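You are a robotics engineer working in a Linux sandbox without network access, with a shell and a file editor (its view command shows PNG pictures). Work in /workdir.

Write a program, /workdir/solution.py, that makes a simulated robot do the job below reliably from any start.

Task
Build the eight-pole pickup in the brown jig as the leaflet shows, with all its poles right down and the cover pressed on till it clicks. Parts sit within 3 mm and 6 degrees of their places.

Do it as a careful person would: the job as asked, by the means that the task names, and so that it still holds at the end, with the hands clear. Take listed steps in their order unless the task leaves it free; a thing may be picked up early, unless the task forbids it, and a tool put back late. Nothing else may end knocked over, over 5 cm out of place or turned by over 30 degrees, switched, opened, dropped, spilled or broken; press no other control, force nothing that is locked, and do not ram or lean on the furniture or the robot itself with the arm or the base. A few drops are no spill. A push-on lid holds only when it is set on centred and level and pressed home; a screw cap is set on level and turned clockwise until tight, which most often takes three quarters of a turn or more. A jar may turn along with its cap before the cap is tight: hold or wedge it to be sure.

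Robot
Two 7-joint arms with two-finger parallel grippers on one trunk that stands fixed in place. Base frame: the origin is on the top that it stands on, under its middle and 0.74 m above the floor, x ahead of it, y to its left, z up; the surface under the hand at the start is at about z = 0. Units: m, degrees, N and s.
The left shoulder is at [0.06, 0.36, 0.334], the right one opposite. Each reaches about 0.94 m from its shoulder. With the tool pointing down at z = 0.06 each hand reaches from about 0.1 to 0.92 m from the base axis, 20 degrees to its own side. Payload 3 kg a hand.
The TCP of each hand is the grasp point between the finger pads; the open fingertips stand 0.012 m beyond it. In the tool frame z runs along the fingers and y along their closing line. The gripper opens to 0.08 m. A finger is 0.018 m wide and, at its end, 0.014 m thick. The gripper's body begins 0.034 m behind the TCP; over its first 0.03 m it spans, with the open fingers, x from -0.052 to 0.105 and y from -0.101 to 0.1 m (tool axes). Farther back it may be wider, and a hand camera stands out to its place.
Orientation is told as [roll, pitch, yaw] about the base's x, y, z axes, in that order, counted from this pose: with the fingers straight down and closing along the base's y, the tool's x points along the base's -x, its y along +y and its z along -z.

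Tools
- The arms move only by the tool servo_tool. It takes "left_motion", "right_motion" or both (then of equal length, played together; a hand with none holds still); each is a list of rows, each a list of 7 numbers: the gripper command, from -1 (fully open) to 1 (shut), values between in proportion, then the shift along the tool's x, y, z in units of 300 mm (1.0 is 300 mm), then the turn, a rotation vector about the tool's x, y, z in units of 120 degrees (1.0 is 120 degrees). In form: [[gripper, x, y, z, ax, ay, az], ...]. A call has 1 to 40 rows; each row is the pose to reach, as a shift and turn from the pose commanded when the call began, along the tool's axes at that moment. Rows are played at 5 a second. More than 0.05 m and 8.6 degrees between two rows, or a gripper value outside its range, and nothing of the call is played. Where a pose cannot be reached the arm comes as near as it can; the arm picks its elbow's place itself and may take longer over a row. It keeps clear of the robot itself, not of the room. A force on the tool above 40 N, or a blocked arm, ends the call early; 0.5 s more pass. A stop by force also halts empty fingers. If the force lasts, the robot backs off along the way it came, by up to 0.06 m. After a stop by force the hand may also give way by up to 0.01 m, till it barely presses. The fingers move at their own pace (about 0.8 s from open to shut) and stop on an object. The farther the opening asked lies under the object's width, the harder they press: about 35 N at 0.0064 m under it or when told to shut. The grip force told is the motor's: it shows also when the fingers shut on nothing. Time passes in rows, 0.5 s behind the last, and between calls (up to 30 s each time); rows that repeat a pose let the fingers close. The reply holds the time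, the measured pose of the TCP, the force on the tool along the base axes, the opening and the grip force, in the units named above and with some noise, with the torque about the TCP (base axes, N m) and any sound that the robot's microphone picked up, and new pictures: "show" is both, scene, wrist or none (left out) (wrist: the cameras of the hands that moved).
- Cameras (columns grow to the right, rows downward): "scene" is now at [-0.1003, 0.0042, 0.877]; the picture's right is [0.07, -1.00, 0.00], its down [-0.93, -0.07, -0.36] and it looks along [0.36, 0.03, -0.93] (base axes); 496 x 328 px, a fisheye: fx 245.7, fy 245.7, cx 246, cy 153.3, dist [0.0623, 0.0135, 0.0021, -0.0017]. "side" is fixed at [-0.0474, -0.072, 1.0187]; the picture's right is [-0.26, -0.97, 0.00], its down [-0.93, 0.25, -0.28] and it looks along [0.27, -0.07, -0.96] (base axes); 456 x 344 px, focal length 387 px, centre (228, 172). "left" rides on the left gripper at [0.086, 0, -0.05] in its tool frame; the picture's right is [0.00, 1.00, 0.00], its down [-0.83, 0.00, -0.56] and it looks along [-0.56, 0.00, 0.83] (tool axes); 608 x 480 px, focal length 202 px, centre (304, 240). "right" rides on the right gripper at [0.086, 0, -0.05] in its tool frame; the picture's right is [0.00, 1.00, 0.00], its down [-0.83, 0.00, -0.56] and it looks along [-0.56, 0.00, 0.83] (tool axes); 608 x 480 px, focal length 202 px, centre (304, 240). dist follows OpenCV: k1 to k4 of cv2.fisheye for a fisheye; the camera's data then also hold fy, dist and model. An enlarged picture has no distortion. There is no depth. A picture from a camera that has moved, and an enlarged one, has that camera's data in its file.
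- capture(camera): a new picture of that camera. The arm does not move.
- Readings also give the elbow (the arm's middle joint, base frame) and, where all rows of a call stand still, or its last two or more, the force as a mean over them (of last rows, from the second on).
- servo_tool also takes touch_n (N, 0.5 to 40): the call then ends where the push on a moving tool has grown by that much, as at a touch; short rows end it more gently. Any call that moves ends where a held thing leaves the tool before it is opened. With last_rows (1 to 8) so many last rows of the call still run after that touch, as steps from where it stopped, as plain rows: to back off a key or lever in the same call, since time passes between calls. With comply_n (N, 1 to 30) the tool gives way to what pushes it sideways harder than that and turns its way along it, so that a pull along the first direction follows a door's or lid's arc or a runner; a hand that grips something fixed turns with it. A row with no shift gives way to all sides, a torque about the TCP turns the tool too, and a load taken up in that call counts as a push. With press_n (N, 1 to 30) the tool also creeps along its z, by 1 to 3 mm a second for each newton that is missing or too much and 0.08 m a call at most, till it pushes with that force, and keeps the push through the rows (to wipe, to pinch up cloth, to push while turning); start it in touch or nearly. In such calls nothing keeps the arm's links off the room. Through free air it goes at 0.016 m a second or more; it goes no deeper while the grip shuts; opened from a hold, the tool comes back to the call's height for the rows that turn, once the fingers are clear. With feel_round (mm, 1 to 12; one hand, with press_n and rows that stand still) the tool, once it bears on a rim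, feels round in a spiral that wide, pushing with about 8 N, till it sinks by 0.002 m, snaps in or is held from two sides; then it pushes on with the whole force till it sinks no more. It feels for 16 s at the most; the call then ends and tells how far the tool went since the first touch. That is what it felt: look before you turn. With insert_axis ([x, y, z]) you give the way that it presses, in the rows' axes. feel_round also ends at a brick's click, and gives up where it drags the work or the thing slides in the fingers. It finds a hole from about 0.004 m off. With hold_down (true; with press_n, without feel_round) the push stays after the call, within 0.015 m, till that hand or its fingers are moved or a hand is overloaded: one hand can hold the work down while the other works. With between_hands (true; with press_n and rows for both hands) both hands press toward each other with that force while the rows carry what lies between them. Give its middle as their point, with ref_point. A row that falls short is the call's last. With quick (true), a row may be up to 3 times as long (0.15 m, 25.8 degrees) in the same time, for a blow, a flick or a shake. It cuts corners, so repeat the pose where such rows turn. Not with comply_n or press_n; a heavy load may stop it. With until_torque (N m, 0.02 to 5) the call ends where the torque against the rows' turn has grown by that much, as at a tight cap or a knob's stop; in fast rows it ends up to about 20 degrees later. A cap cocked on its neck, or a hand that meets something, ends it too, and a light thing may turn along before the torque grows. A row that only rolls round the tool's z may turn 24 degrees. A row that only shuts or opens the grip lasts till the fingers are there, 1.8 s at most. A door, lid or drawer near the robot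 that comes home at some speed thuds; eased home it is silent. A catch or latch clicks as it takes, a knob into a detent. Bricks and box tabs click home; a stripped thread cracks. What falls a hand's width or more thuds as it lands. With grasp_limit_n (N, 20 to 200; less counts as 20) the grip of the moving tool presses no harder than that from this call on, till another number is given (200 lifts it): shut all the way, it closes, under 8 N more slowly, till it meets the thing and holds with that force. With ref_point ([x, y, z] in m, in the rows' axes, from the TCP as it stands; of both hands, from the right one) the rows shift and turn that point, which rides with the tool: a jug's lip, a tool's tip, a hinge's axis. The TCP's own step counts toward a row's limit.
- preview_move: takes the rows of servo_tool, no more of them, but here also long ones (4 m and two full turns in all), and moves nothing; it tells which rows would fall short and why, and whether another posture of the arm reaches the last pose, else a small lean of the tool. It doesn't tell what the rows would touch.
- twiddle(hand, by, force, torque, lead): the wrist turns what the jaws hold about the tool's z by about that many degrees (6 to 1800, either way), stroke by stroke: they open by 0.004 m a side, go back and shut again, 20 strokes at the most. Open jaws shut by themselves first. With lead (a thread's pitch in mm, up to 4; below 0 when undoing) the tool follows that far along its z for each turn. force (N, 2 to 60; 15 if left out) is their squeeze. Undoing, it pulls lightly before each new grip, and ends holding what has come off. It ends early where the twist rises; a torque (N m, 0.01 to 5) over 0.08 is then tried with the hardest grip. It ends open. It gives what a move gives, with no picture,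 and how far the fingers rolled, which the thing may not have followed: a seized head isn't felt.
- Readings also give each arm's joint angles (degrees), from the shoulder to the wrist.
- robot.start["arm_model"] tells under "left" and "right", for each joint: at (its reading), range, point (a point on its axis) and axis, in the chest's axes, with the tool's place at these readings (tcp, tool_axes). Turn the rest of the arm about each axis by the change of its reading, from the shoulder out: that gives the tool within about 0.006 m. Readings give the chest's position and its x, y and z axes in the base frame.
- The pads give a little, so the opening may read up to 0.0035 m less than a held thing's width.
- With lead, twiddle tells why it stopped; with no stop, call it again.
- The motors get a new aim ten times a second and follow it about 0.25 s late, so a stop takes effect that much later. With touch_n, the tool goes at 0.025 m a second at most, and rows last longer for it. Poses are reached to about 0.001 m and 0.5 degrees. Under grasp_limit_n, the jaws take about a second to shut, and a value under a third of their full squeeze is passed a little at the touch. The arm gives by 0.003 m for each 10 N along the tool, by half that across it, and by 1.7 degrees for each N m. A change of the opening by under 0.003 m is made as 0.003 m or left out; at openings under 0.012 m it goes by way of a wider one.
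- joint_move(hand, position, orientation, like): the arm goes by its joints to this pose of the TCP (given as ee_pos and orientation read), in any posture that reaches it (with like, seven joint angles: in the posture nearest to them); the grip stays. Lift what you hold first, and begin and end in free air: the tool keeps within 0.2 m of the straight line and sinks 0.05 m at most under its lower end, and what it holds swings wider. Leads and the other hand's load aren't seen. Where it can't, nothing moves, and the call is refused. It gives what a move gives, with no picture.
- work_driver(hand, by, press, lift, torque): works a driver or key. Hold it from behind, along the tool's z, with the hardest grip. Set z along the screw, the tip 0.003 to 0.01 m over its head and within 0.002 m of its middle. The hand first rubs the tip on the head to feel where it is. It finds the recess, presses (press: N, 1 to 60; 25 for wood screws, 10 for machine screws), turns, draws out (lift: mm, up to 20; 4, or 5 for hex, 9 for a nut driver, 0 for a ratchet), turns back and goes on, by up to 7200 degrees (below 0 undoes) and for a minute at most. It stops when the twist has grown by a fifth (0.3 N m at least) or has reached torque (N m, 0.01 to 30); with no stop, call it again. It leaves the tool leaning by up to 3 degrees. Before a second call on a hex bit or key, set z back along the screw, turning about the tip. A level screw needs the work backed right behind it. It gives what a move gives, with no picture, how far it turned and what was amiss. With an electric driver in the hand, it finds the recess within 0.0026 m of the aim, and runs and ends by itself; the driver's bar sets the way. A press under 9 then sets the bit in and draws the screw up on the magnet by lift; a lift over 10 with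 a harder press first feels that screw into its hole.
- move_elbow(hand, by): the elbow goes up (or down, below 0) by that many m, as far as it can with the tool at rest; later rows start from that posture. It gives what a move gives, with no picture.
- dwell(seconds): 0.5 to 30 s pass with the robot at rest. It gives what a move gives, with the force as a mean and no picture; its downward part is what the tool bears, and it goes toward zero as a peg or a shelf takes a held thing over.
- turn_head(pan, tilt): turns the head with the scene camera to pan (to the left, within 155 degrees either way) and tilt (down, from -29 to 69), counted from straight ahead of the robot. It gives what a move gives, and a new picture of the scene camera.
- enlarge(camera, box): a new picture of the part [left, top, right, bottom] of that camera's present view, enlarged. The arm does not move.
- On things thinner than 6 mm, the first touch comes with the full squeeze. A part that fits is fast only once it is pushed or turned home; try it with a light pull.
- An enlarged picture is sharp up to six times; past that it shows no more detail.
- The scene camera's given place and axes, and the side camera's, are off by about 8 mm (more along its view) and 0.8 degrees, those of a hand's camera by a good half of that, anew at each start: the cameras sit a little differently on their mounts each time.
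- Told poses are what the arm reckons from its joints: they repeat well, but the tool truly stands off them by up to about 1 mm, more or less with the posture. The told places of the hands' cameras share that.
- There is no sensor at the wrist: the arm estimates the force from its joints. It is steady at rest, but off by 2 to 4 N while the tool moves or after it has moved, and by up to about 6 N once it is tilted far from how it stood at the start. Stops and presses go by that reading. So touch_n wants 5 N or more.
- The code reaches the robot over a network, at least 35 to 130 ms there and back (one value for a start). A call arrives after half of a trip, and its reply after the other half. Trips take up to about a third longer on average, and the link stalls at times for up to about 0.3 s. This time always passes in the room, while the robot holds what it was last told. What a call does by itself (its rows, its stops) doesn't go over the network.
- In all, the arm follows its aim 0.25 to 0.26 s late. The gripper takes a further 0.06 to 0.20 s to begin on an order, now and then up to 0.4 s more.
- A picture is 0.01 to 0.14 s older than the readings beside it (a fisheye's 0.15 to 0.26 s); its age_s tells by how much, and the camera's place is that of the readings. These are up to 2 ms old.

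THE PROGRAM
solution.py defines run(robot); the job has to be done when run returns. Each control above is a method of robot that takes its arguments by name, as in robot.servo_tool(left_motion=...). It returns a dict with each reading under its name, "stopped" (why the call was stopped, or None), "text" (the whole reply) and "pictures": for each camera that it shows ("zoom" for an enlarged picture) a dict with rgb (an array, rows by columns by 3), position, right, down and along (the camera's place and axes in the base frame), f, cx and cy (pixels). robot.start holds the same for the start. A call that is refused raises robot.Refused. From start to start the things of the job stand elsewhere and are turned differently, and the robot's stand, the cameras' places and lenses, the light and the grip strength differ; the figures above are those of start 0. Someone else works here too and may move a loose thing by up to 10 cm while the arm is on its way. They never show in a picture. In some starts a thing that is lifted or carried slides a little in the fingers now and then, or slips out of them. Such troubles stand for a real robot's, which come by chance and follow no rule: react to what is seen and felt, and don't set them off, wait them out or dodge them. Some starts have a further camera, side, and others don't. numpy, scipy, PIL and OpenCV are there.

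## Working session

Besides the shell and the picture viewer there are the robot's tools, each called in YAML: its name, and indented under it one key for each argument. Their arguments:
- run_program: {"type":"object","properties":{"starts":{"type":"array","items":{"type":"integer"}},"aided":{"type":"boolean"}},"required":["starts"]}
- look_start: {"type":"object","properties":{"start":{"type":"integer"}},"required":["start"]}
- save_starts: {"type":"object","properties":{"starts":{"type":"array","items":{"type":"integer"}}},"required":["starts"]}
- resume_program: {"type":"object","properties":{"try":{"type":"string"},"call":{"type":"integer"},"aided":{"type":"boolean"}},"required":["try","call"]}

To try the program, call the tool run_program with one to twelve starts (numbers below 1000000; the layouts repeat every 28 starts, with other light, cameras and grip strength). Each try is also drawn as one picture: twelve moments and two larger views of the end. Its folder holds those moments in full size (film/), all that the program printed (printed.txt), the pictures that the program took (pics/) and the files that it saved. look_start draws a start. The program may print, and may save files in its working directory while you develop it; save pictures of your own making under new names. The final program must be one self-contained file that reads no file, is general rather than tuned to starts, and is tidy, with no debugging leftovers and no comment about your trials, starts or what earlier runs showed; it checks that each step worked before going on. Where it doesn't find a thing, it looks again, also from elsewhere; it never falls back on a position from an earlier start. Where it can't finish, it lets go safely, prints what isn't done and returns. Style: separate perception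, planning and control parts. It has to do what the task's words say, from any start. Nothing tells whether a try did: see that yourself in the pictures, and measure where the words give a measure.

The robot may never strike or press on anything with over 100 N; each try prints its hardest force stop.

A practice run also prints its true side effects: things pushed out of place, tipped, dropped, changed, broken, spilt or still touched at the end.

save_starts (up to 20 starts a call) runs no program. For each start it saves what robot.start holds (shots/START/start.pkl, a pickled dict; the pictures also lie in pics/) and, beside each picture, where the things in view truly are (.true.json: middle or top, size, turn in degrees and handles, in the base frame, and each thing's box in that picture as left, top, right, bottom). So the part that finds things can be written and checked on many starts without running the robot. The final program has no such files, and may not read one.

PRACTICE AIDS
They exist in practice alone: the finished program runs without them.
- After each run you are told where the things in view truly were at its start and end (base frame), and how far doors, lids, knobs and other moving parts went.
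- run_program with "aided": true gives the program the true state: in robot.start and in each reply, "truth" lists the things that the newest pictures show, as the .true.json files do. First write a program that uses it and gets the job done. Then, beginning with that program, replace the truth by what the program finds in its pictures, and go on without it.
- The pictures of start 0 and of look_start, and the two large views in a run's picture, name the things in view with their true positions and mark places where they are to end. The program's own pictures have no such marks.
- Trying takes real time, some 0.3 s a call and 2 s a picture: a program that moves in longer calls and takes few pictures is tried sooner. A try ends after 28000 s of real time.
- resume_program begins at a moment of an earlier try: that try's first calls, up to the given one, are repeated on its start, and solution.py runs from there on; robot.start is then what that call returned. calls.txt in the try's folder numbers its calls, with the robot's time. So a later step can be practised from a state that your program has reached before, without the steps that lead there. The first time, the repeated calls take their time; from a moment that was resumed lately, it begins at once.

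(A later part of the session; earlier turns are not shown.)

run_program:
  starts: [58,59,60,61,62,63,64,65,66,67]

```text
start 58: the program ran to its end; ended at 1353 s after 1043 calls; force stops 0; side effects: none; picture: runs/027_start58/film.png
truly, at the start (base frame, m): brass baseplate middle [0.232, -0.262, 0.009], turned -135.0 degrees; flat ceramic magnet middle [0.1, -0.488, 0.003], turned 79.0 degrees; wound copper coil middle [0.204, -0.382, 0.006], turned -89.0 degrees; wound copper coil middle [0.193, -0.539, 0.006], turned 76.0 degrees; steel pole piece middle [0.244, -0.334, 0.012], turned 161.0 degrees; steel pole piece middle [0.244, -0.536, 0.012], turned 178.0 degrees; steel pole piece middle [0.323, -0.579, 0.012], turned -147.0 degrees; steel pole piece middle [0.424, -0.543, 0.012], turned -62.0 degrees; steel pole piece middle [0.256, -0.492, 0.012], turned -32.0 degrees; steel pole piece middle [0.385, -0.458, 0.012], turned -163.0 degrees; steel pole piece middle [0.411, -0.608, 0.012], turned -66.0 degrees; steel pole piece middle [0.335, -0.315, 0.012], turned 94.0 degrees; cream pickup cover middle [0.411, -0.299, 0.008], turned -75.0 degrees; pickup leaflet middle [0.588, -0.33, 0.133], turned -89.0 degrees; hardware leaflet middle [0.614, 0.18, 0.133], turned -90.0 degrees; teal guitar body middle [0.346, 0.021, 0.035], turned -90.0 degrees
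truly, at the end (base frame, m): brass baseplate middle [0.326, -0.395, 0.023], turned -90.0 degrees; flat ceramic magnet middle [0.326, -0.395, 0.019], turned -90.0 degrees; wound copper coil middle [0.338, -0.396, 0.028], turned -90.0 degrees; wound copper coil middle [0.314, -0.395, 0.028], turned 90.0 degrees; steel pole piece middle [0.338, -0.406, 0.028], turned -140.0 degrees; steel pole piece middle [0.315, -0.386, 0.028], turned -166.0 degrees; steel pole piece middle [0.338, -0.387, 0.028], turned -118.0 degrees; steel pole piece middle [0.338, -0.367, 0.028], turned 42.0 degrees; steel pole piece middle [0.314, -0.424, 0.028], turned -106.0 degrees; steel pole piece middle [0.315, -0.405, 0.028], turned -53.0 degrees; steel pole piece middle [0.314, -0.367, 0.028], turned -96.0 degrees; steel pole piece middle [0.338, -0.425, 0.028], turned 81.0 degrees; cream pickup cover middle [0.326, -0.395, 0.029], turned -90.0 degrees; teal guitar body middle [0.346, 0.021, 0.035], turned -90.0 degrees; boxed tuner set middle [0.3, -0.775, 0.017], turned -90.0 degrees; brown shipping carton left top flap middle [0.2, -0.8, 0.008], turned to 0.0 degrees (shut 90.0, open 0.0)
truly, parts that move: brown shipping carton left top flap turns from 90 (shut) to 0 (open) degrees: 0 at the start, 0 to 0 on the way, 0 at the end; brown shipping carton front top flap turns from 90 (shut) to 0 (open) degrees: 0 at the start, 0 to 0 on the way, 0 at the end; brown shipping carton left wall turns from 90 (shut) to 0 (open) degrees: 2 at the start, 2 to 2 on the way, 2 at the end; brown shipping carton left bottom flap turns from 90 (shut) to 0 (open) degrees: 0 at the start, 0 to 0 on the way, 0 at the end
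[55] DROP 0 [ 325. -395.   55.  -90.  -10.   -0.]
[60] Setback: the left arm was stopped on its way, or its load has slipped.
[122] Setback: the baseplate has to be taken in another way.
[225] Setback: the left arm was stopped on its way, or its load has slipped.
[330] Setback: the coil is not where it was.
[483] Setback: the right arm finds no way to [ 240. -395.   21.].
[522] Setback: the right arm finds no way to [ 313. -396.   50.].
[637] DROP 6 [ 337. -387.   78.   15.   20.    0.]
[642] Setback: the right arm was stopped on its way, or its load has slipped.
[774] DROP 9 [ 300. -412.   78.  -19.   30.   -0.]
[779] Setback: the right arm was stopped on its way, or its load has slipped.
[1017] The pickup is built.
real 2556 calls 1026

start 59: the program ran to its end; ended at 777 s after 681 calls; force stops 0; side effects: none; picture: runs/027_start59/film.png
truly, at the start (base frame, m): brass baseplate middle [0.105, -0.185, 0.009], turned -55.0 degrees; flat ceramic magnet middle [0.179, -0.207, 0.003], turned -80.0 degrees; wound copper coil middle [0.268, -0.279, 0.006], turned 99.0 degrees; wound copper coil middle [0.322, -0.483, 0.006], turned -93.0 degrees; steel pole piece middle [0.217, -0.253, 0.012], turned 93.0 degrees; steel pole piece middle [0.416, -0.233, 0.012], turned 81.0 degrees; steel pole piece middle [0.383, -0.336, 0.012], turned -136.0 degrees; steel pole piece middle [0.295, -0.118, 0.012], turned -170.0 degrees; steel pole piece middle [0.193, -0.37, 0.012], turned 104.0 degrees; steel pole piece middle [0.279, -0.361, 0.012], turned 33.0 degrees; steel pole piece middle [0.464, -0.307, 0.012], turned -112.0 degrees; steel pole piece middle [0.38, -0.24, 0.012], turned -74.0 degrees; cream pickup cover middle [0.271, -0.171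, 0.008], turned -1.0 degrees; pickup leaflet middle [0.589, -0.241, 0.133], turned -93.0 degrees; hardware leaflet middle [0.614, 0.28, 0.133], turned -90.0 degrees; teal guitar body middle [0.346, 0.121, 0.035], turned -90.0 degrees
truly, at the end (base frame, m): brass baseplate middle [0.324, -0.296, 0.023], turned 90.0 degrees; flat ceramic magnet middle [0.325, -0.296, 0.019], turned -90.0 degrees; wound copper coil middle [0.337, -0.296, 0.028], turned 90.0 degrees; wound copper coil middle [0.312, -0.296, 0.028], turned -90.0 degrees; steel pole piece middle [0.337, -0.268, 0.028], turned 162.0 degrees; steel pole piece middle [0.312, -0.268, 0.028], turned 66.0 degrees; steel pole piece middle [0.313, -0.287, 0.028], turned -136.0 degrees; steel pole piece middle [0.312, -0.306, 0.028], turned 175.0 degrees; steel pole piece middle [0.336, -0.305, 0.028], turned 99.0 degrees; steel pole piece middle [0.337, -0.286, 0.028], turned -12.0 degrees; steel pole piece middle [0.337, -0.324, 0.028], turned -112.0 degrees; steel pole piece middle [0.312, -0.324, 0.028], turned -89.0 degrees; cream pickup cover middle [0.324, -0.296, 0.029], turned -90.0 degrees; teal guitar body middle [0.346, 0.121, 0.035], turned -90.0 degrees; pickup leaflet middle [0.589, -0.241, 0.133], turned -93.0 degrees; boxed knob set middle [0.3, -0.8, 0.015], turned -90.0 degrees
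truly, parts that move: brown shipping carton left top flap turns from 90 (shut) to 0 (open) degrees: 0 at the start, 0 to 0 on the way, 0 at the end; brown shipping carton back top flap turns from 90 (shut) to 0 (open) degrees: 0 at the start, 0 to 0 on the way, 0 at the end; brown shipping carton left wall turns from 90 (shut) to 0 (open) degrees: 2 at the start, 2 to 2 on the way, 2 at the end; brown shipping carton front top flap turns from 90 (shut) to 0 (open) degrees: 0 at the start, 0 to 0 on the way, 0 at the end
[87] DROP 1 [ 276. -258.   56.  -87.    0.   -0.]
[92] Setback: the left arm was stopped on its way, or its load has slipped.
[262] DROP 5 [ 313. -304.   76.  165.   -0.    0.]
[267] Setback: the left arm was stopped on its way, or its load has slipped.
[384] DROP 7 [ 314. -268.   78.  -15.   10.    0.]
[389] Setback: the left arm was stopped on its way, or its load has slipped.
[520] Setback: the pole has to be taken in another way.
[679] The pickup is built.
real 1610 calls 681

start 60: the program did not end by itself; ended at 111 s after 116 calls; force stops 0; side effects: none; picture: runs/027_start60/film.png
truly, at the start (base frame, m): brass baseplate middle [0.242, -0.058, 0.009], turned 90.0 degrees; flat ceramic magnet middle [0.107, -0.237, 0.003], turned 37.0 degrees; wound copper coil middle [0.082, -0.135, 0.006], turned 75.0 degrees; wound copper coil middle [0.447, -0.131, 0.006], turned -87.0 degrees; steel pole piece middle [0.403, -0.36, 0.012], turned 23.0 degrees; steel pole piece middle [0.307, -0.34, 0.012], turned 38.0 degrees; steel pole piece middle [0.379, -0.225, 0.012], turned 154.0 degrees; steel pole piece middle [0.366, -0.288, 0.012], turned -95.0 degrees; cream pickup cover middle [0.357, -0.063, 0.008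], turned 115.0 degrees; pickup leaflet middle [0.585, -0.16, 0.133], turned -90.0 degrees; carton leaflet middle [0.504, -0.72, 0.133], turned -90.0 degrees; boxed tuner set middle [0.3, -0.575, 0.017], turned -90.0 degrees; boxed pickup middle [0.225, -0.46, 0.018], turned 0.0 degrees; boxed knob set middle [0.3, -0.7, 0.015], turned -90.0 degrees; brown shipping carton left top flap middle [0.2, -0.6, 0.008], turned to 0.0 degrees (shut 90.0, open 0.0); brown shipping carton front top flap middle [0.204, -0.63, 0.002], turned to 0.0 degrees (shut 90.0, open 0.0)
truly, at the end (base frame, m): brass baseplate middle [0.268, -0.136, 0.017], turned 90.0 degrees; flat ceramic magnet middle [0.107, -0.237, 0.003], turned 37.0 degrees; wound copper coil middle [0.082, -0.135, 0.006], turned 75.0 degrees; wound copper coil middle [0.447, -0.131, 0.006], turned -87.0 degrees; steel pole piece middle [0.164, -0.098, 0.012], turned 34.0 degrees; steel pole piece middle [0.403, -0.36, 0.012], turned 23.0 degrees; steel pole piece middle [0.307, -0.34, 0.012], turned 38.0 degrees; steel pole piece middle [0.379, -0.225, 0.012], turned 154.0 degrees; steel pole piece middle [0.245, -0.273, 0.012], turned 132.0 degrees; steel pole piece middle [0.216, -0.161, 0.012], turned 177.0 degrees; steel pole piece middle [0.244, -0.211, 0.012], turned 175.0 degrees; steel pole piece middle [0.366, -0.288, 0.012], turned -95.0 degrees; cream pickup cover middle [0.357, -0.063, 0.008], turned 115.0 degrees; teal guitar body middle [0.346, 0.221, 0.035], turned -90.0 degrees; brown shipping carton back top flap middle [0.204, -0.78, 0.011], turned to 0.0 degrees (shut 90.0, open 0.0); boxed bridge middle [0.3, -0.82, 0.014], turned -90.0 degrees
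truly, parts that move: brown shipping carton left top flap turns from 90 (shut) to 0 (open) degrees: 0 at the start, 0 to 0 on the way, 0 at the end; brown shipping carton front top flap turns from 90 (shut) to 0 (open) degrees: 0 at the start, 0 to 0 on the way, 0 at the end; brown shipping carton back top flap turns from 90 (shut) to 0 (open) degrees: 0 at the start, 0 to 0 on the way, 0 at the end
[55] DROP 0 [ 325. -196.   55.  -90.    0.   -0.]
[60] Setback: the left arm was stopped on its way, or its load has slipped.

start 61: the program ran to its end; ended at 639 s after 621 calls; force stops 0; side effects: none; picture: runs/027_start61/film.png
truly, at the start (base frame, m): brass baseplate middle [0.21, -0.233, 0.009], turned 63.0 degrees; flat ceramic magnet middle [0.3, -0.329, 0.003], turned -119.0 degrees; wound copper coil middle [0.2, -0.344, 0.006], turned -86.0 degrees; wound copper coil middle [0.432, -0.092, 0.006], turned -98.0 degrees; steel pole piece middle [0.469, -0.019, 0.012], turned -143.0 degrees; steel pole piece middle [0.391, -0.07, 0.012], turned -105.0 degrees; steel pole piece middle [0.463, -0.194, 0.012], turned -4.0 degrees; steel pole piece middle [0.309, -0.27, 0.012], turned 36.0 degrees; steel pole piece middle [0.421, -0.381, 0.012], turned -24.0 degrees; steel pole piece middle [0.367, -0.289, 0.012], turned 75.0 degrees; steel pole piece middle [0.37, -0.161, 0.012], turned -63.0 degrees; cream pickup cover middle [0.274, -0.056, 0.008], turned -27.0 degrees; carton leaflet middle [0.504, -0.72, 0.133], turned -90.0 degrees; pickup leaflet middle [0.594, -0.167, 0.133], turned -89.0 degrees; boxed tuner set middle [0.3, -0.575, 0.017], turned -90.0 degrees; boxed knob set middle [0.3, -0.7, 0.015], turned -90.0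 degrees
truly, at the end (base frame, m): brass baseplate middle [0.325, -0.196, 0.023], turned 90.0 degrees; flat ceramic magnet middle [0.325, -0.196, 0.019], turned -90.0 degrees; wound copper coil middle [0.337, -0.195, 0.028], turned -90.0 degrees; wound copper coil middle [0.314, -0.196, 0.028], turned -90.0 degrees; steel pole piece middle [0.337, -0.186, 0.028], turned -173.0 degrees; steel pole piece middle [0.313, -0.225, 0.028], turned -19.0 degrees; steel pole piece middle [0.338, -0.224, 0.028], turned -57.0 degrees; steel pole piece middle [0.338, -0.205, 0.028], turned -24.0 degrees; cream pickup cover middle [0.325, -0.196, 0.029], turned -90.0 degrees; pickup leaflet middle [0.594, -0.167, 0.133], turned -89.0 degrees; brown shipping carton back top flap middle [0.204, -0.78, 0.011], turned to 0.0 degrees (shut 90.0, open 0.0); boxed bridge middle [0.3, -0.82, 0.014], turned -90.0 degrees; boxed knob set middle [0.3, -0.7, 0.015], turned -90.0 degrees; brown shipping carton back wall middle [0.115, -0.78, 0.011], turned to 178.0 degrees (shut 90.0, open 0.0)
truly, parts that move: brown shipping carton back top flap turns from 90 (shut) to 0 (open) degrees: 0 at the start, 0 to 0 on the way, 0 at the end; brown shipping carton left top flap turns from 90 (shut) to 0 (open) degrees: 0 at the start, 0 to 0 on the way, 0 at the end; brown shipping carton back wall turns from 90 (shut) to 0 (open) degrees: 178 at the start, 178 to 178 on the way, 178 at the end; brown shipping carton front top flap turns from 90 (shut) to 0 (open) degrees: 0 at the start, 0 to 0 on the way, 0 at the end; brown shipping carton left wall turns from 90 (shut) to 0 (open) degrees: 2 at the start, 2 to 2 on the way, 2 at the end
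[135] DROP 3 [ 318. -211.   64.  -97.  -10.   -0.]
[140] Setback: the left arm was stopped on its way, or its load has slipped.
[350] DROP 10 [ 337. -206.   76. -150.   -0.   -1.]
[355] Setback: the left arm was stopped on its way, or its load has slipped.
[473] DROP 11 [ 337. -224.   76.  135.   -0.   -0.]
[478] Setback: the left arm was stopped on its way, or its load has slipped.
[619] The pickup is built.
real 1368 calls 621

start 62: the program ran to its end; ended at 723 s after 752 calls; force stops 0; side effects: none; picture: runs/027_start62/film.png
truly, at the start (base frame, m): brass baseplate middle [0.159, -0.086, 0.009], turned -174.0 degrees; flat ceramic magnet middle [0.17, -0.178, 0.003], turned -62.0 degrees; wound copper coil middle [0.274, -0.325, 0.006], turned -19.0 degrees; wound copper coil middle [0.449, -0.083, 0.006], turned -109.0 degrees; steel pole piece middle [0.39, -0.348, 0.012], turned 167.0 degrees; steel pole piece middle [0.36, -0.015, 0.012], turned 117.0 degrees; steel pole piece middle [0.458, -0.359, 0.012], turned -32.0 degrees; steel pole piece middle [0.375, -0.169, 0.012], turned 34.0 degrees; steel pole piece middle [0.367, -0.3, 0.012], turned 96.0 degrees; cream pickup cover middle [0.353, -0.075, 0.008], turned -4.0 degrees; pickup leaflet middle [0.593, -0.162, 0.133], turned -90.0 degrees; hardware leaflet middle [0.614, 0.38, 0.133], turned -90.0 degrees; boxed tuner set middle [0.3, -0.575, 0.017], turned -90.0 degrees; boxed pickup middle [0.225, -0.46, 0.018], turned 0.0 degrees; carton leaflet middle [0.504, -0.72, 0.133], turned -90.0 degrees; teal guitar body middle [0.346, 0.221, 0.035], turned -90.0 degrees
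truly, at the end (base frame, m): brass baseplate middle [0.263, -0.177, 0.016], turned 90.0 degrees; flat ceramic magnet middle [0.17, -0.178, 0.003], turned -62.0 degrees; wound copper coil middle [0.274, -0.325, 0.006], turned -19.0 degrees; wound copper coil middle [0.449, -0.083, 0.006], turned -109.0 degrees; steel pole piece middle [0.39, -0.348, 0.012], turned 167.0 degrees; steel pole piece middle [0.09, -0.222, 0.012], turned 119.0 degrees; steel pole piece middle [0.36, -0.015, 0.012], turned 117.0 degrees; steel pole piece middle [0.458, -0.359, 0.012], turned -32.0 degrees; steel pole piece middle [0.375, -0.169, 0.012], turned 34.0 degrees; steel pole piece middle [0.367, -0.3, 0.012], turned 96.0 degrees; steel pole piece middle [0.227, -0.222, 0.012], turned 70.0 degrees; cream pickup cover middle [0.353, -0.075, 0.008], turned -4.0 degrees; teal guitar body middle [0.346, 0.221, 0.035], turned -90.0 degrees; brown shipping carton back top flap middle [0.204, -0.78, 0.011], turned to 0.0 degrees (shut 90.0, open 0.0); boxed bridge middle [0.3, -0.82, 0.014], turned -90.0 degrees; boxed knob set middle [0.3, -0.7, 0.015], turned -90.0 degrees
truly, parts that move: brown shipping carton left top flap turns from 90 (shut) to 0 (open) degrees: 0 at the start, 0 to 0 on the way, 0 at the end; brown shipping carton front top flap turns from 90 (shut) to 0 (open) degrees: 0 at the start, 0 to 0 on the way, 0 at the end; brown shipping carton back top flap turns from 90 (shut) to 0 (open) degrees: 0 at the start, 0 to 0 on the way, 0 at the end
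[58] DROP 0 [ 314. -188.   53.  -84.    0.   -0.]
[63] Setback: the left arm was stopped on its way, or its load has slipped.
[116] Setback: no baseplate is found where it can be taken.
[170] Setback: no baseplate is found where it can be taken.
[224] Setback: no baseplate is found where it can be taken.
[275] Setback: no baseplate is found where it can be taken.
[329] Setback: no baseplate is found where it can be taken.
[383] Setback: no baseplate is found where it can be taken.
[434] Setback: no baseplate is found where it can be taken.
[488] Setback: no baseplate is found where it can be taken.
[542] Setback: no baseplate is found where it can be taken.
[593] Setback: no baseplate is found where it can be taken.
[647] Setback: no baseplate is found where it can be taken.
[701] Setback: no baseplate is found where it can be taken.
[752] Setback: no baseplate is found where it can be taken.
[752] Not put in: baseplate, magnet, coil, coil, pole, pole, pole, pole, pole, pole, pole, pole, cover
real 2163 calls 752

start 63: the program ran to its end; ended at 1120 s after 875 calls; force stops 0; side effects: none; picture: runs/027_start63/film.png
truly, at the start (base frame, m): brass baseplate middle [0.242, -0.317, 0.009], turned 42.0 degrees; flat ceramic magnet middle [0.154, -0.155, 0.003], turned -85.0 degrees; wound copper coil middle [0.21, -0.167, 0.006], turned -94.0 degrees; wound copper coil middle [0.442, -0.13, 0.006], turned -73.0 degrees; steel pole piece middle [0.358, -0.272, 0.012], turned -64.0 degrees; steel pole piece middle [0.373, -0.355, 0.012], turned 17.0 degrees; steel pole piece middle [0.372, -0.307, 0.012], turned 47.0 degrees; steel pole piece middle [0.463, -0.351, 0.012], turned -39.0 degrees; steel pole piece middle [0.454, -0.017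, 0.012], turned 127.0 degrees; steel pole piece middle [0.267, -0.136, 0.012], turned -46.0 degrees; steel pole piece middle [0.375, -0.409, 0.012], turned 103.0 degrees; steel pole piece middle [0.266, -0.177, 0.012], turned -118.0 degrees; cream pickup cover middle [0.253, -0.055, 0.008], turned -15.0 degrees; pickup leaflet middle [0.594, -0.146, 0.133], turned -88.0 degrees; boxed pickup middle [0.225, -0.46, 0.018], turned 0.0 degrees; boxed tuner set middle [0.3, -0.575, 0.017], turned -90.0 degrees
truly, at the end (base frame, m): brass baseplate middle [0.326, -0.196, 0.023], turned 90.0 degrees; flat ceramic magnet middle [0.326, -0.196, 0.019], turned -90.0 degrees; wound copper coil middle [0.314, -0.195, 0.028], turned -90.0 degrees; wound copper coil middle [0.338, -0.196, 0.028], turned 91.0 degrees; steel pole piece middle [0.314, -0.205, 0.028], turned 16.0 degrees; steel pole piece middle [0.338, -0.225, 0.028], turned -56.0 degrees; steel pole piece middle [0.337, -0.167, 0.028], turned -70.0 degrees; steel pole piece middle [0.337, -0.186, 0.028], turned 155.0 degrees; steel pole piece middle [0.314, -0.167, 0.028], turned 126.0 degrees; steel pole piece middle [0.313, -0.224, 0.028], turned 102.0 degrees; steel pole piece middle [0.337, -0.205, 0.028], turned 157.0 degrees; cream pickup cover middle [0.326, -0.196, 0.029], turned -90.0 degrees; pickup leaflet middle [0.594, -0.146, 0.133], turned -88.0 degrees; brown shipping carton back top flap middle [0.204, -0.78, 0.011], turned to 0.0 degrees (shut 90.0, open 0.0); boxed bridge middle [0.3, -0.82, 0.014], turned -90.0 degrees; boxed knob set middle [0.3, -0.7, 0.015], turned -90.0 degrees
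truly, parts that move: brown shipping carton back top flap turns from 90 (shut) to 0 (open) degrees: 0 at the start, 0 to 0 on the way, 0 at the end; brown shipping carton left top flap turns from 90 (shut) to 0 (open) degrees: 0 at the start, 0 to 0 on the way, 0 at the end; brown shipping carton back wall turns from 90 (shut) to 0 (open) degrees: 178 at the start, 178 to 178 on the way, 178 at the end; brown shipping carton front top flap turns from 90 (shut) to 0 (open) degrees: 0 at the start, 0 to 0 on the way, 0 at the end; brown shipping carton left wall turns from 90 (shut) to 0 (open) degrees: 2 at the start, 2 to 2 on the way, 2 at the end
[61] Setback: the left arm was stopped on its way, or its load has slipped.
[158] Setback: the baseplate does not sit right.
[294] DROP 2 [ 314. -195.   60.  -90.   -0.    0.]
[299] Setback: the left arm was stopped on its way, or its load has slipped.
[443] DROP 4 [ 314. -170.   70.    0.    0.    0.]
[448] Setback: the left arm was stopped on its way, or its load has slipped.
[576] DROP 6 [ 314. -204.   76.  150.    0.    0.]
[581] Setback: the left arm was stopped on its way, or its load has slipped.
[872] The pickup is built.
real 2229 calls 874

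start 64: the program ran to its end; ended at 827 s after 838 calls; force stops 0; side effects: none; picture: runs/027_start64/film.png
truly, at the start (base frame, m): brass baseplate middle [0.111, -0.163, 0.009], turned 62.0 degrees; flat ceramic magnet middle [0.142, -0.267, 0.003], turned 73.0 degrees; wound copper coil middle [0.216, -0.273, 0.006], turned -136.0 degrees; wound copper coil middle [0.326, -0.366, 0.006], turned -150.0 degrees; steel pole piece middle [0.445, -0.029, 0.012], turned 164.0 degrees; steel pole piece middle [0.177, -0.001, 0.012], turned -13.0 degrees; steel pole piece middle [0.419, -0.096, 0.012], turned -2.0 degrees; steel pole piece middle [0.284, -0.273, 0.012], turned -159.0 degrees; steel pole piece middle [0.401, -0.152, 0.012], turned -73.0 degrees; steel pole piece middle [0.269, -0.199, 0.012], turned 39.0 degrees; steel pole piece middle [0.241, -0.07, 0.012], turned -136.0 degrees; steel pole piece middle [0.408, -0.125, 0.012], turned -96.0 degrees; cream pickup cover middle [0.336, -0.061, 0.008], turned -4.0 degrees; pickup leaflet middle [0.581, -0.196, 0.133], turned -89.0 degrees; boxed pickup middle [0.225, -0.46, 0.018], turned 0.0 degrees; boxed tuner set middle [0.3, -0.575, 0.017], turned -90.0 degrees
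truly, at the end (base frame, m): brass baseplate middle [0.324, -0.194, 0.023], turned 90.0 degrees; flat ceramic magnet middle [0.325, -0.194, 0.022], turned 95.0 degrees; wound copper coil middle [0.216, -0.273, 0.006], turned -136.0 degrees; wound copper coil middle [0.326, -0.366, 0.006], turned -150.0 degrees; steel pole piece middle [0.445, -0.029, 0.012], turned 164.0 degrees; steel pole piece middle [0.419, -0.096, 0.012], turned -2.0 degrees; steel pole piece middle [0.284, -0.273, 0.012], turned -159.0 degrees; steel pole piece middle [0.401, -0.152, 0.012], turned -73.0 degrees; steel pole piece middle [0.269, -0.199, 0.012], turned 39.0 degrees; steel pole piece middle [0.241, -0.07, 0.012], turned -136.0 degrees; steel pole piece middle [0.408, -0.125, 0.012], turned -96.0 degrees; cream pickup cover middle [0.336, -0.061, 0.008], turned -4.0 degrees; teal guitar body middle [0.346, 0.221, 0.035], turned -90.0 degrees; brown shipping carton back top flap middle [0.204, -0.78, 0.011], turned to 0.0 degrees (shut 90.0, open 0.0); boxed bridge middle [0.3, -0.82, 0.014], turned -90.0 degrees; boxed knob set middle [0.3, -0.7, 0.015], turned -90.0 degrees
truly, parts that move: brown shipping carton back top flap turns from 90 (shut) to 0 (open) degrees: 0 at the start, 0 to 0 on the way, 0 at the end; brown shipping carton left wall turns from 90 (shut) to 0 (open) degrees: 2 at the start, 2 to 2 on the way, 2 at the end; brown shipping carton left top flap turns from 90 (shut) to 0 (open) degrees: 0 at the start, 0 to 0 on the way, 0 at the end
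[81] DROP 1 [ 326. -174.   59.  -90.  -27.   -0.]
[86] Setback: the left arm was stopped on its way, or its load has slipped.
[183] Setback: the magnet does not sit right.
[244] Setback: no magnet is found where it can be taken.
[298] Setback: no magnet is found where it can be taken.
[352] Setback: no magnet is found where it can be taken.
[406] Setback: no magnet is found where it can be taken.
[460] Setback: no magnet is found where it can be taken.
[514] Setback: no magnet is found where it can be taken.
[568] Setback: no magnet is found where it can be taken.
[622] Setback: no magnet is found where it can be taken.
[676] Setback: no magnet is found where it can be taken.
[730] Setback: no magnet is found where it can be taken.
[784] Setback: no magnet is found where it can be taken.
[838] Setback: no magnet is found where it can be taken.
[838] Not put in: magnet, coil, coil, pole, pole, pole, pole, pole, pole, pole, pole, cover
real 2327 calls 838

start 65: the program ran to its end; ended at 907 s after 885 calls; force stops 0; side effects: none; picture: runs/027_start65/film.png
truly, at the start (base frame, m): brass baseplate middle [0.104, -0.187, 0.009], turned -92.0 degrees; flat ceramic magnet middle [0.334, -0.35, 0.003], turned 33.0 degrees; wound copper coil middle [0.231, -0.359, 0.006], turned -59.0 degrees; wound copper coil middle [0.45, -0.106, 0.006], turned -82.0 degrees; steel pole piece middle [0.332, -0.278, 0.012], turned -24.0 degrees; steel pole piece middle [0.279, -0.218, 0.012], turned 146.0 degrees; steel pole piece middle [0.385, -0.211, 0.012], turned -128.0 degrees; steel pole piece middle [0.255, -0.272, 0.012], turned 0.0 degrees; steel pole piece middle [0.386, -0.159, 0.012], turned 89.0 degrees; steel pole piece middle [0.248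, -0.242, 0.012], turned -18.0 degrees; cream pickup cover middle [0.364, -0.074, 0.008], turned 42.0 degrees; carton leaflet middle [0.504, -0.72, 0.133], turned -90.0 degrees; pickup leaflet middle [0.592, -0.242, 0.133], turned -91.0 degrees; boxed tuner set middle [0.3, -0.575, 0.017], turned -90.0 degrees; boxed knob set middle [0.3, -0.7, 0.015], turned -90.0 degrees; boxed pickup middle [0.225, -0.46, 0.018], turned 0.0 degrees
truly, at the end (base frame, m): brass baseplate middle [0.325, -0.195, 0.023], turned -90.0 degrees; flat ceramic magnet middle [0.325, -0.196, 0.019], turned 90.0 degrees; wound copper coil middle [0.313, -0.196, 0.028], turned -90.0 degrees; wound copper coil middle [0.377, -0.164, 0.011], turned -87.0 degrees; steel pole piece middle [0.332, -0.278, 0.012], turned -24.0 degrees; steel pole piece middle [0.279, -0.218, 0.012], turned 146.0 degrees; steel pole piece middle [0.375, -0.228, 0.005], turned 5.0 degrees; steel pole piece middle [0.255, -0.272, 0.012], turned 0.0 degrees; steel pole piece middle [0.264, -0.063, 0.012], turned 64.0 degrees; steel pole piece middle [0.405, -0.161, 0.005], turned 91.0 degrees; steel pole piece middle [0.248, -0.242, 0.012], turned -18.0 degrees; steel pole piece middle [0.196, -0.262, 0.012], turned 45.0 degrees; cream pickup cover middle [0.364, -0.074, 0.008], turned 42.0 degrees; teal guitar body middle [0.346, 0.221, 0.035], turned -90.0 degrees; brown shipping carton back top flap middle [0.204, -0.78, 0.011], turned to 0.0 degrees (shut 90.0, open 0.0); boxed bridge middle [0.3, -0.82, 0.014], turned -90.0 degrees
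truly, parts that move: brown shipping carton left top flap turns from 90 (shut) to 0 (open) degrees: 0 at the start, 0 to 0 on the way, 0 at the end; brown shipping carton back top flap turns from 90 (shut) to 0 (open) degrees: 0 at the start, 0 to 0 on the way, 0 at the end; brown shipping carton left wall turns from 90 (shut) to 0 (open) degrees: 2 at the start, 2 to 2 on the way, 2 at the end; brown shipping carton left bottom flap turns from 90 (shut) to 0 (open) degrees: 0 at the start, 0 to 0 on the way, 0 at the end
[142] DROP 3 [ 337. -185.   62.  -90.   -0.    0.]
[147] Setback: the left arm was stopped on its way, or its load has slipped.
[203] Setback: no coil is found where it can be taken.
[257] Setback: no coil is found where it can be taken.
[311] Setback: no coil is found where it can be taken.
[365] Setback: no coil is found where it can be taken.
[428] Setback: the fingers do not get hold of the coil.
[484] Setback: no coil is found where it can be taken.
[538] Setback: no coil is found where it can be taken.
[592] Setback: no coil is found where it can be taken.
[646] Setback: no coil is found where it can be taken.
[709] Setback: the fingers do not get hold of the coil.
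[765] Setback: no coil is found where it can be taken.
[829] Setback: the fingers do not get hold of the coil.
[885] Setback: no coil is found where it can be taken.
[885] Not put in: coil, pole, pole, pole, pole, pole, pole, pole, pole, cover
real 2271 calls 885

start 66: the program ran to its end; ended at 772 s after 721 calls; force stops 0; side effects: none; picture: runs/027_start66/film.png
truly, at the start (base frame, m): brass baseplate middle [0.19, -0.087, 0.009], turned 85.0 degrees; flat ceramic magnet middle [0.253, -0.306, 0.003], turned -5.0 degrees; wound copper coil middle [0.187, -0.239, 0.006], turned -148.0 degrees; wound copper coil middle [0.431, -0.106, 0.006], turned -87.0 degrees; steel pole piece middle [0.37, -0.175, 0.012], turned -10.0 degrees; steel pole piece middle [0.376, -0.413, 0.012], turned -69.0 degrees; steel pole piece middle [0.269, -0.222, 0.012], turned -77.0 degrees; steel pole piece middle [0.208, -0.353, 0.012], turned -169.0 degrees; steel pole piece middle [0.262, -0.41, 0.012], turned 33.0 degrees; steel pole piece middle [0.259, -0.111, 0.012], turned -44.0 degrees; steel pole piece middle [0.261, -0.364, 0.012], turned 5.0 degrees; cream pickup cover middle [0.352, -0.067, 0.008], turned -1.0 degrees; pickup leaflet middle [0.587, -0.134, 0.133], turned -90.0 degrees; boxed pickup middle [0.225, -0.46, 0.018], turned 0.0 degrees; boxed tuner set middle [0.3, -0.575, 0.017], turned -90.0 degrees; brown shipping carton left top flap middle [0.2, -0.6, 0.008], turned to 0.0 degrees (shut 90.0, open 0.0)
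truly, at the end (base frame, m): brass baseplate middle [0.325, -0.196, 0.023], turned 90.0 degrees; flat ceramic magnet middle [0.326, -0.196, 0.019], turned 90.0 degrees; wound copper coil middle [0.313, -0.196, 0.028], turned -90.0 degrees; wound copper coil middle [0.337, -0.196, 0.028], turned -90.0 degrees; steel pole piece middle [0.313, -0.225, 0.028], turned -70.0 degrees; steel pole piece middle [0.337, -0.225, 0.028], turned 119.0 degrees; steel pole piece middle [0.337, -0.187, 0.028], turned 161.0 degrees; steel pole piece middle [0.337, -0.206, 0.028], turned 159.0 degrees; steel pole piece middle [0.313, -0.206, 0.028], turned 21.0 degrees; cream pickup cover middle [0.325, -0.196, 0.029], turned -90.0 degrees; pickup leaflet middle [0.587, -0.134, 0.133], turned -90.0 degrees; brown shipping carton back top flap middle [0.204, -0.78, 0.011], turned to 0.0 degrees (shut 90.0, open 0.0); boxed bridge middle [0.3, -0.82, 0.014], turned -90.0 degrees; boxed knob set middle [0.3, -0.7, 0.015], turned -90.0 degrees; brown shipping carton back wall middle [0.115, -0.78, 0.011], turned to 178.0 degrees (shut 90.0, open 0.0)
truly, parts that move: brown shipping carton left top flap turns from 90 (shut) to 0 (open) degrees: 0 at the start, 0 to 0 on the way, 0 at the end; brown shipping carton front top flap turns from 90 (shut) to 0 (open) degrees: 0 at the start, 0 to 0 on the way, 0 at the end; brown shipping carton back top flap turns from 90 (shut) to 0 (open) degrees: 0 at the start, 0 to 0 on the way, 0 at the end; brown shipping carton back wall turns from 90 (shut) to 0 (open) degrees: 178 at the start, 178 to 178 on the way, 178 at the end; brown shipping carton left wall turns from 90 (shut) to 0 (open) degrees: 2 at the start, 2 to 2 on the way, 2 at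 the end; brown shipping carton left bottom flap turns from 90 (shut) to 0 (open) degrees: 0 at the start, 0 to 0 on the way, 0 at the end
[56] DROP 0 [ 302. -177.   53.  -91.    0.    0.]
[61] Setback: the left arm was stopped on its way, or its load has slipped.
[191] Setback: the coil has to be taken in another way.
[287] DROP 7 [ 244. -218.   77.  -85.  -10.   -0.]
[292] Setback: the left arm was stopped on its way, or its load has slipped.
[515] DROP 11 [ 337. -224.   76. -106.   -0.   -0.]
[520] Setback: the left arm was stopped on its way, or its load has slipped.
[594] Setback: the pole has not stayed where it was set down.
[718] The pickup is built.
real 1606 calls 720

start 67: the program ran to its end; ended at 748 s after 663 calls; force stops 0; side effects: none; picture: runs/027_start67/film.png
truly, at the start (base frame, m): brass baseplate middle [0.164, -0.102, 0.009], turned -21.0 degrees; flat ceramic magnet middle [0.333, -0.304, 0.003], turned -69.0 degrees; wound copper coil middle [0.241, -0.288, 0.006], turned -137.0 degrees; wound copper coil middle [0.453, -0.065, 0.006], turned -111.0 degrees; steel pole piece middle [0.4, -0.4, 0.012], turned -118.0 degrees; steel pole piece middle [0.382, -0.223, 0.012], turned -86.0 degrees; steel pole piece middle [0.242, -0.363, 0.012], turned 18.0 degrees; steel pole piece middle [0.234, -0.215, 0.012], turned -25.0 degrees; steel pole piece middle [0.289, -0.118, 0.012], turned 82.0 degrees; steel pole piece middle [0.38, -0.252, 0.012], turned -23.0 degrees; cream pickup cover middle [0.283, -0.055, 0.008], turned -8.0 degrees; pickup leaflet middle [0.596, -0.16, 0.133], turned -90.0 degrees; carton leaflet middle [0.504, -0.72, 0.133], turned -90.0 degrees; boxed tuner set middle [0.3, -0.575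, 0.017], turned -90.0 degrees; boxed pickup middle [0.225, -0.46, 0.018], turned 0.0 degrees; boxed knob set middle [0.3, -0.7, 0.015], turned -90.0 degrees
truly, at the end (base frame, m): brass baseplate middle [0.325, -0.196, 0.023], turned -91.0 degrees; flat ceramic magnet middle [0.326, -0.196, 0.019], turned -91.0 degrees; wound copper coil middle [0.313, -0.196, 0.028], turned -91.0 degrees; wound copper coil middle [0.338, -0.196, 0.028], turned -90.0 degrees; steel pole piece middle [0.337, -0.205, 0.028], turned -119.0 degrees; steel pole piece middle [0.338, -0.186, 0.028], turned 47.0 degrees; steel pole piece middle [0.337, -0.224, 0.028], turned -4.0 degrees; steel pole piece middle [0.338, -0.167, 0.028], turned -89.0 degrees; steel pole piece middle [0.313, -0.205, 0.028], turned -11.0 degrees; steel pole piece middle [0.314, -0.187, 0.028], turned 81.0 degrees; steel pole piece middle [0.313, -0.224, 0.028], turned -23.0 degrees; cream pickup cover middle [0.325, -0.196, 0.029], turned 90.0 degrees; pickup leaflet middle [0.596, -0.16, 0.133], turned -90.0 degrees; brown shipping carton back top flap middle [0.204, -0.78, 0.011], turned to 0.0 degrees (shut 90.0, open 0.0); boxed bridge middle [0.3, -0.82, 0.014], turned -90.0 degrees; boxed knob set middle [0.3, -0.7, 0.015], turned -90.0 degrees
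truly, parts that move: brown shipping carton left top flap turns from 90 (shut) to 0 (open) degrees: 0 at the start, 0 to 0 on the way, 0 at the end; brown shipping carton back top flap turns from 90 (shut) to 0 (open) degrees: 0 at the start, 0 to 0 on the way, 0 at the end; brown shipping carton back wall turns from 90 (shut) to 0 (open) degrees: 178 at the start, 178 to 178 on the way, 178 at the end; brown shipping carton left wall turns from 90 (shut) to 0 (open) degrees: 2 at the start, 2 to 2 on the way, 2 at the end; brown shipping carton front top flap turns from 90 (shut) to 0 (open) degrees: 0 at the start, 0 to 0 on the way, 0 at the end; brown shipping carton left bottom flap turns from 90 (shut) to 0 (open) degrees: 0 at the start, 0 to 0 on the way, 0 at the end
[82] DROP 1 [ 325. -196.   57.  -90.   -0.   -0.]
[87] Setback: the left arm was stopped on its way, or its load has slipped.
[256] DROP 5 [ 312. -186.   76.  -75.    0.    0.]
[261] Setback: the left arm was stopped on its way, or its load has slipped.
[320] Setback: the pole is not where it was.
[460] DROP 8 [ 337. -167.   76.  -30.    0.    0.]
[465] Setback: the left arm was stopped on its way, or its load has slipped.
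[661] The pickup is built.
real 1638 calls 663
```

```bash
cd /workdir; ls runs/027_start60 runs/027_start60/pics | head -20; cat runs/027_start60/printed.txt; tail -4 runs/027_start60/calls.txt | cut -c1-200; free -m; dmesg 2>/dev/null | tail -5; cat /sys/fs/cgroup/memory.max /sys/fs/cgroup/memory.events /sys/fs/cgroup/memory.peak 2>/dev/null; df -h /workdir | tail -1; cat t_sv4.py
```

```text
runs/027_start60:
calls.txt
film
film.png
pics
printed.txt
solution.py

runs/027_start60/pics:
000_left.json
000_left.png
000_right.json
000_right.png
000_scene.json
000_scene.png
000_side.json
000_side.png
007_zoom.json
007_zoom.png
009_zoom.json
[55] DROP 0 [ 325. -196.   55.  -90.    0.   -0.]
[60] Setback: the left arm was stopped on its way, or its load has slipped.
113 110.5 s enlarge
114 110.7 s enlarge
115 110.8 s enlarge
116 110.9 s enlarge
               total        used        free      shared  buff/cache   available
Mem:            3984         307        3728          13         144        3677
Swap:              0           0           0
/dev/vda        252G  9.0G   73G  11% /
# full survey on drop scenes; caches the benches
from ds import *
import time,sys,os
os.makedirs('benches',exist_ok=True)
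def save(n,b):
    pickle.dump(dict(jig=b.jig.pose,built=[(t.shape.name,t.pose) for t in b.built],loose=[(t.shape.name,t.pose) for t in b.loose],fixtures=[(t.shape.size,t.pose) for t in b.fixtures],leaflets=[t.pose for t in b.leaflets],guitar=[s.corners for s in b.guitar]),open(f'benches/{n}.pkl','wb'))
for c in pickle.load(open('drops.pkl','rb')):
    if sys.argv[1:] and not any(s in c['n'] for s in sys.argv[1:]): continue
    b=bench_of(c['e']); T=[{**t,'shape':SH[t['shape']]} for t in c['T']]; t0=time.time()
    b.loose=[Thing(t['shape'],motion(*t['c'][:2],0,rz=t['yaw'])) for t in T if t['tilt']<2 and abs(t['c'][2]-t['shape'].size[2]/2)<1.5 and np.linalg.norm(t['c'][:2]-b.jig.place[:2])>45]
    b.read_survey([unpack(p) for p in c['e']['close']],[unpack(p) for p in c['e']['wide']]); save(c['n'],b)
    out=[]; hit=set()
    for f in b.loose:
        ds=[np.linalg.norm(t['c']-f.place) if t['shape'] is f.shape else 999 for t in T]; k=int(np.argmin(ds))
        if ds[k]<7: hit.add(k)
        if f.has_fallen or ds[k]>2.5 or f.support<0.44: out.append(f"{f.shape.name[:3]}{'X' if ds[k]>=7 else ''}{f.support:.2f}/{ds[k]:.0f}/t{tilt_of(f.pose):.0f}")
    miss=[f"{t['shape'].name[:3]}{t['c'].round().astype(int).tolist()}t{t['tilt']}" for k,t in enumerate(T) if k not in hit and all(np.linalg.norm(x.place-t['c'])>4 for x in b.built)]
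    print(c['n'],' '.join(out),'| MISS' if miss else '',*miss,len(b.fixtures),f'{time.time()-t0:.0f}s',flush=True)
```

```bash
cd /workdir && ls && wc -l src/*.py && cat mk.sh py && ls runs | tail -20
```

```text
b.py
b2.py
ba.py
benches
c.py
c2.py
dev.py
dims.py
dims2.py
drops.pkl
ds.py
e1.py
ed.py
explib.py
he_b.pkl
lay.py
lib.py
mk.sh
off.py
pics
pv.pkl
pvf.pkl
py
q1.py
q2.py
q3.py
q4.py
runs
shots
show.py
solution.py
src
start0
sv.py
t_c2.py
t_cache.py
t_cal.py
t_cl.py
t_cl2.py
t_cl3.py
t_cl4.py
t_d.py
t_f.py
t_face.py
t_ik.py
t_ln.py
t_ln2.py
t_ly.py
t_pl.py
t_pl2.py
t_pole.py
t_pv.py
t_pv2.py
t_st.py
t_st2.py
t_sv.py
t_sv2.py
t_sv3.py
t_sv4.py
t_v.py
t_vis.py
t_why.py
tr.sh
v
x1.py
x2.py
x3.py
x4.py
x5.py
xutil.py
   235 src/10_geometry.py
   201 src/20_parts.py
   167 src/30_vision.py
   527 src/40_survey.py
    84 src/45_inspection.py
    85 src/50_kinematics.py
   548 src/60_planning.py
   186 src/70_control.py
    98 src/75_pilot.py
   323 src/80_task.py
  2454 total
#!/bin/bash
# lib.py = all sections; solution.py = lib + optional extra file
cd /workdir; cat src/[0-9]*.py > lib.py
if [ -n "$1" ]; then cat lib.py "$@" > solution.py; fi
#!/bin/bash
cd /workdir; PYTHONPATH=/workdir:$PYTHONPATH OMP_NUM_THREADS=1 exec python "$@"
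026_start41
026_start43
026_start45
026_start47
026_start48
026_start51
026_start52
026_start54
026_start56
026_start57
027_start58
027_start59
027_start60
027_start61
027_start62
027_start63
027_start64
027_start65
027_start66
027_start67
```

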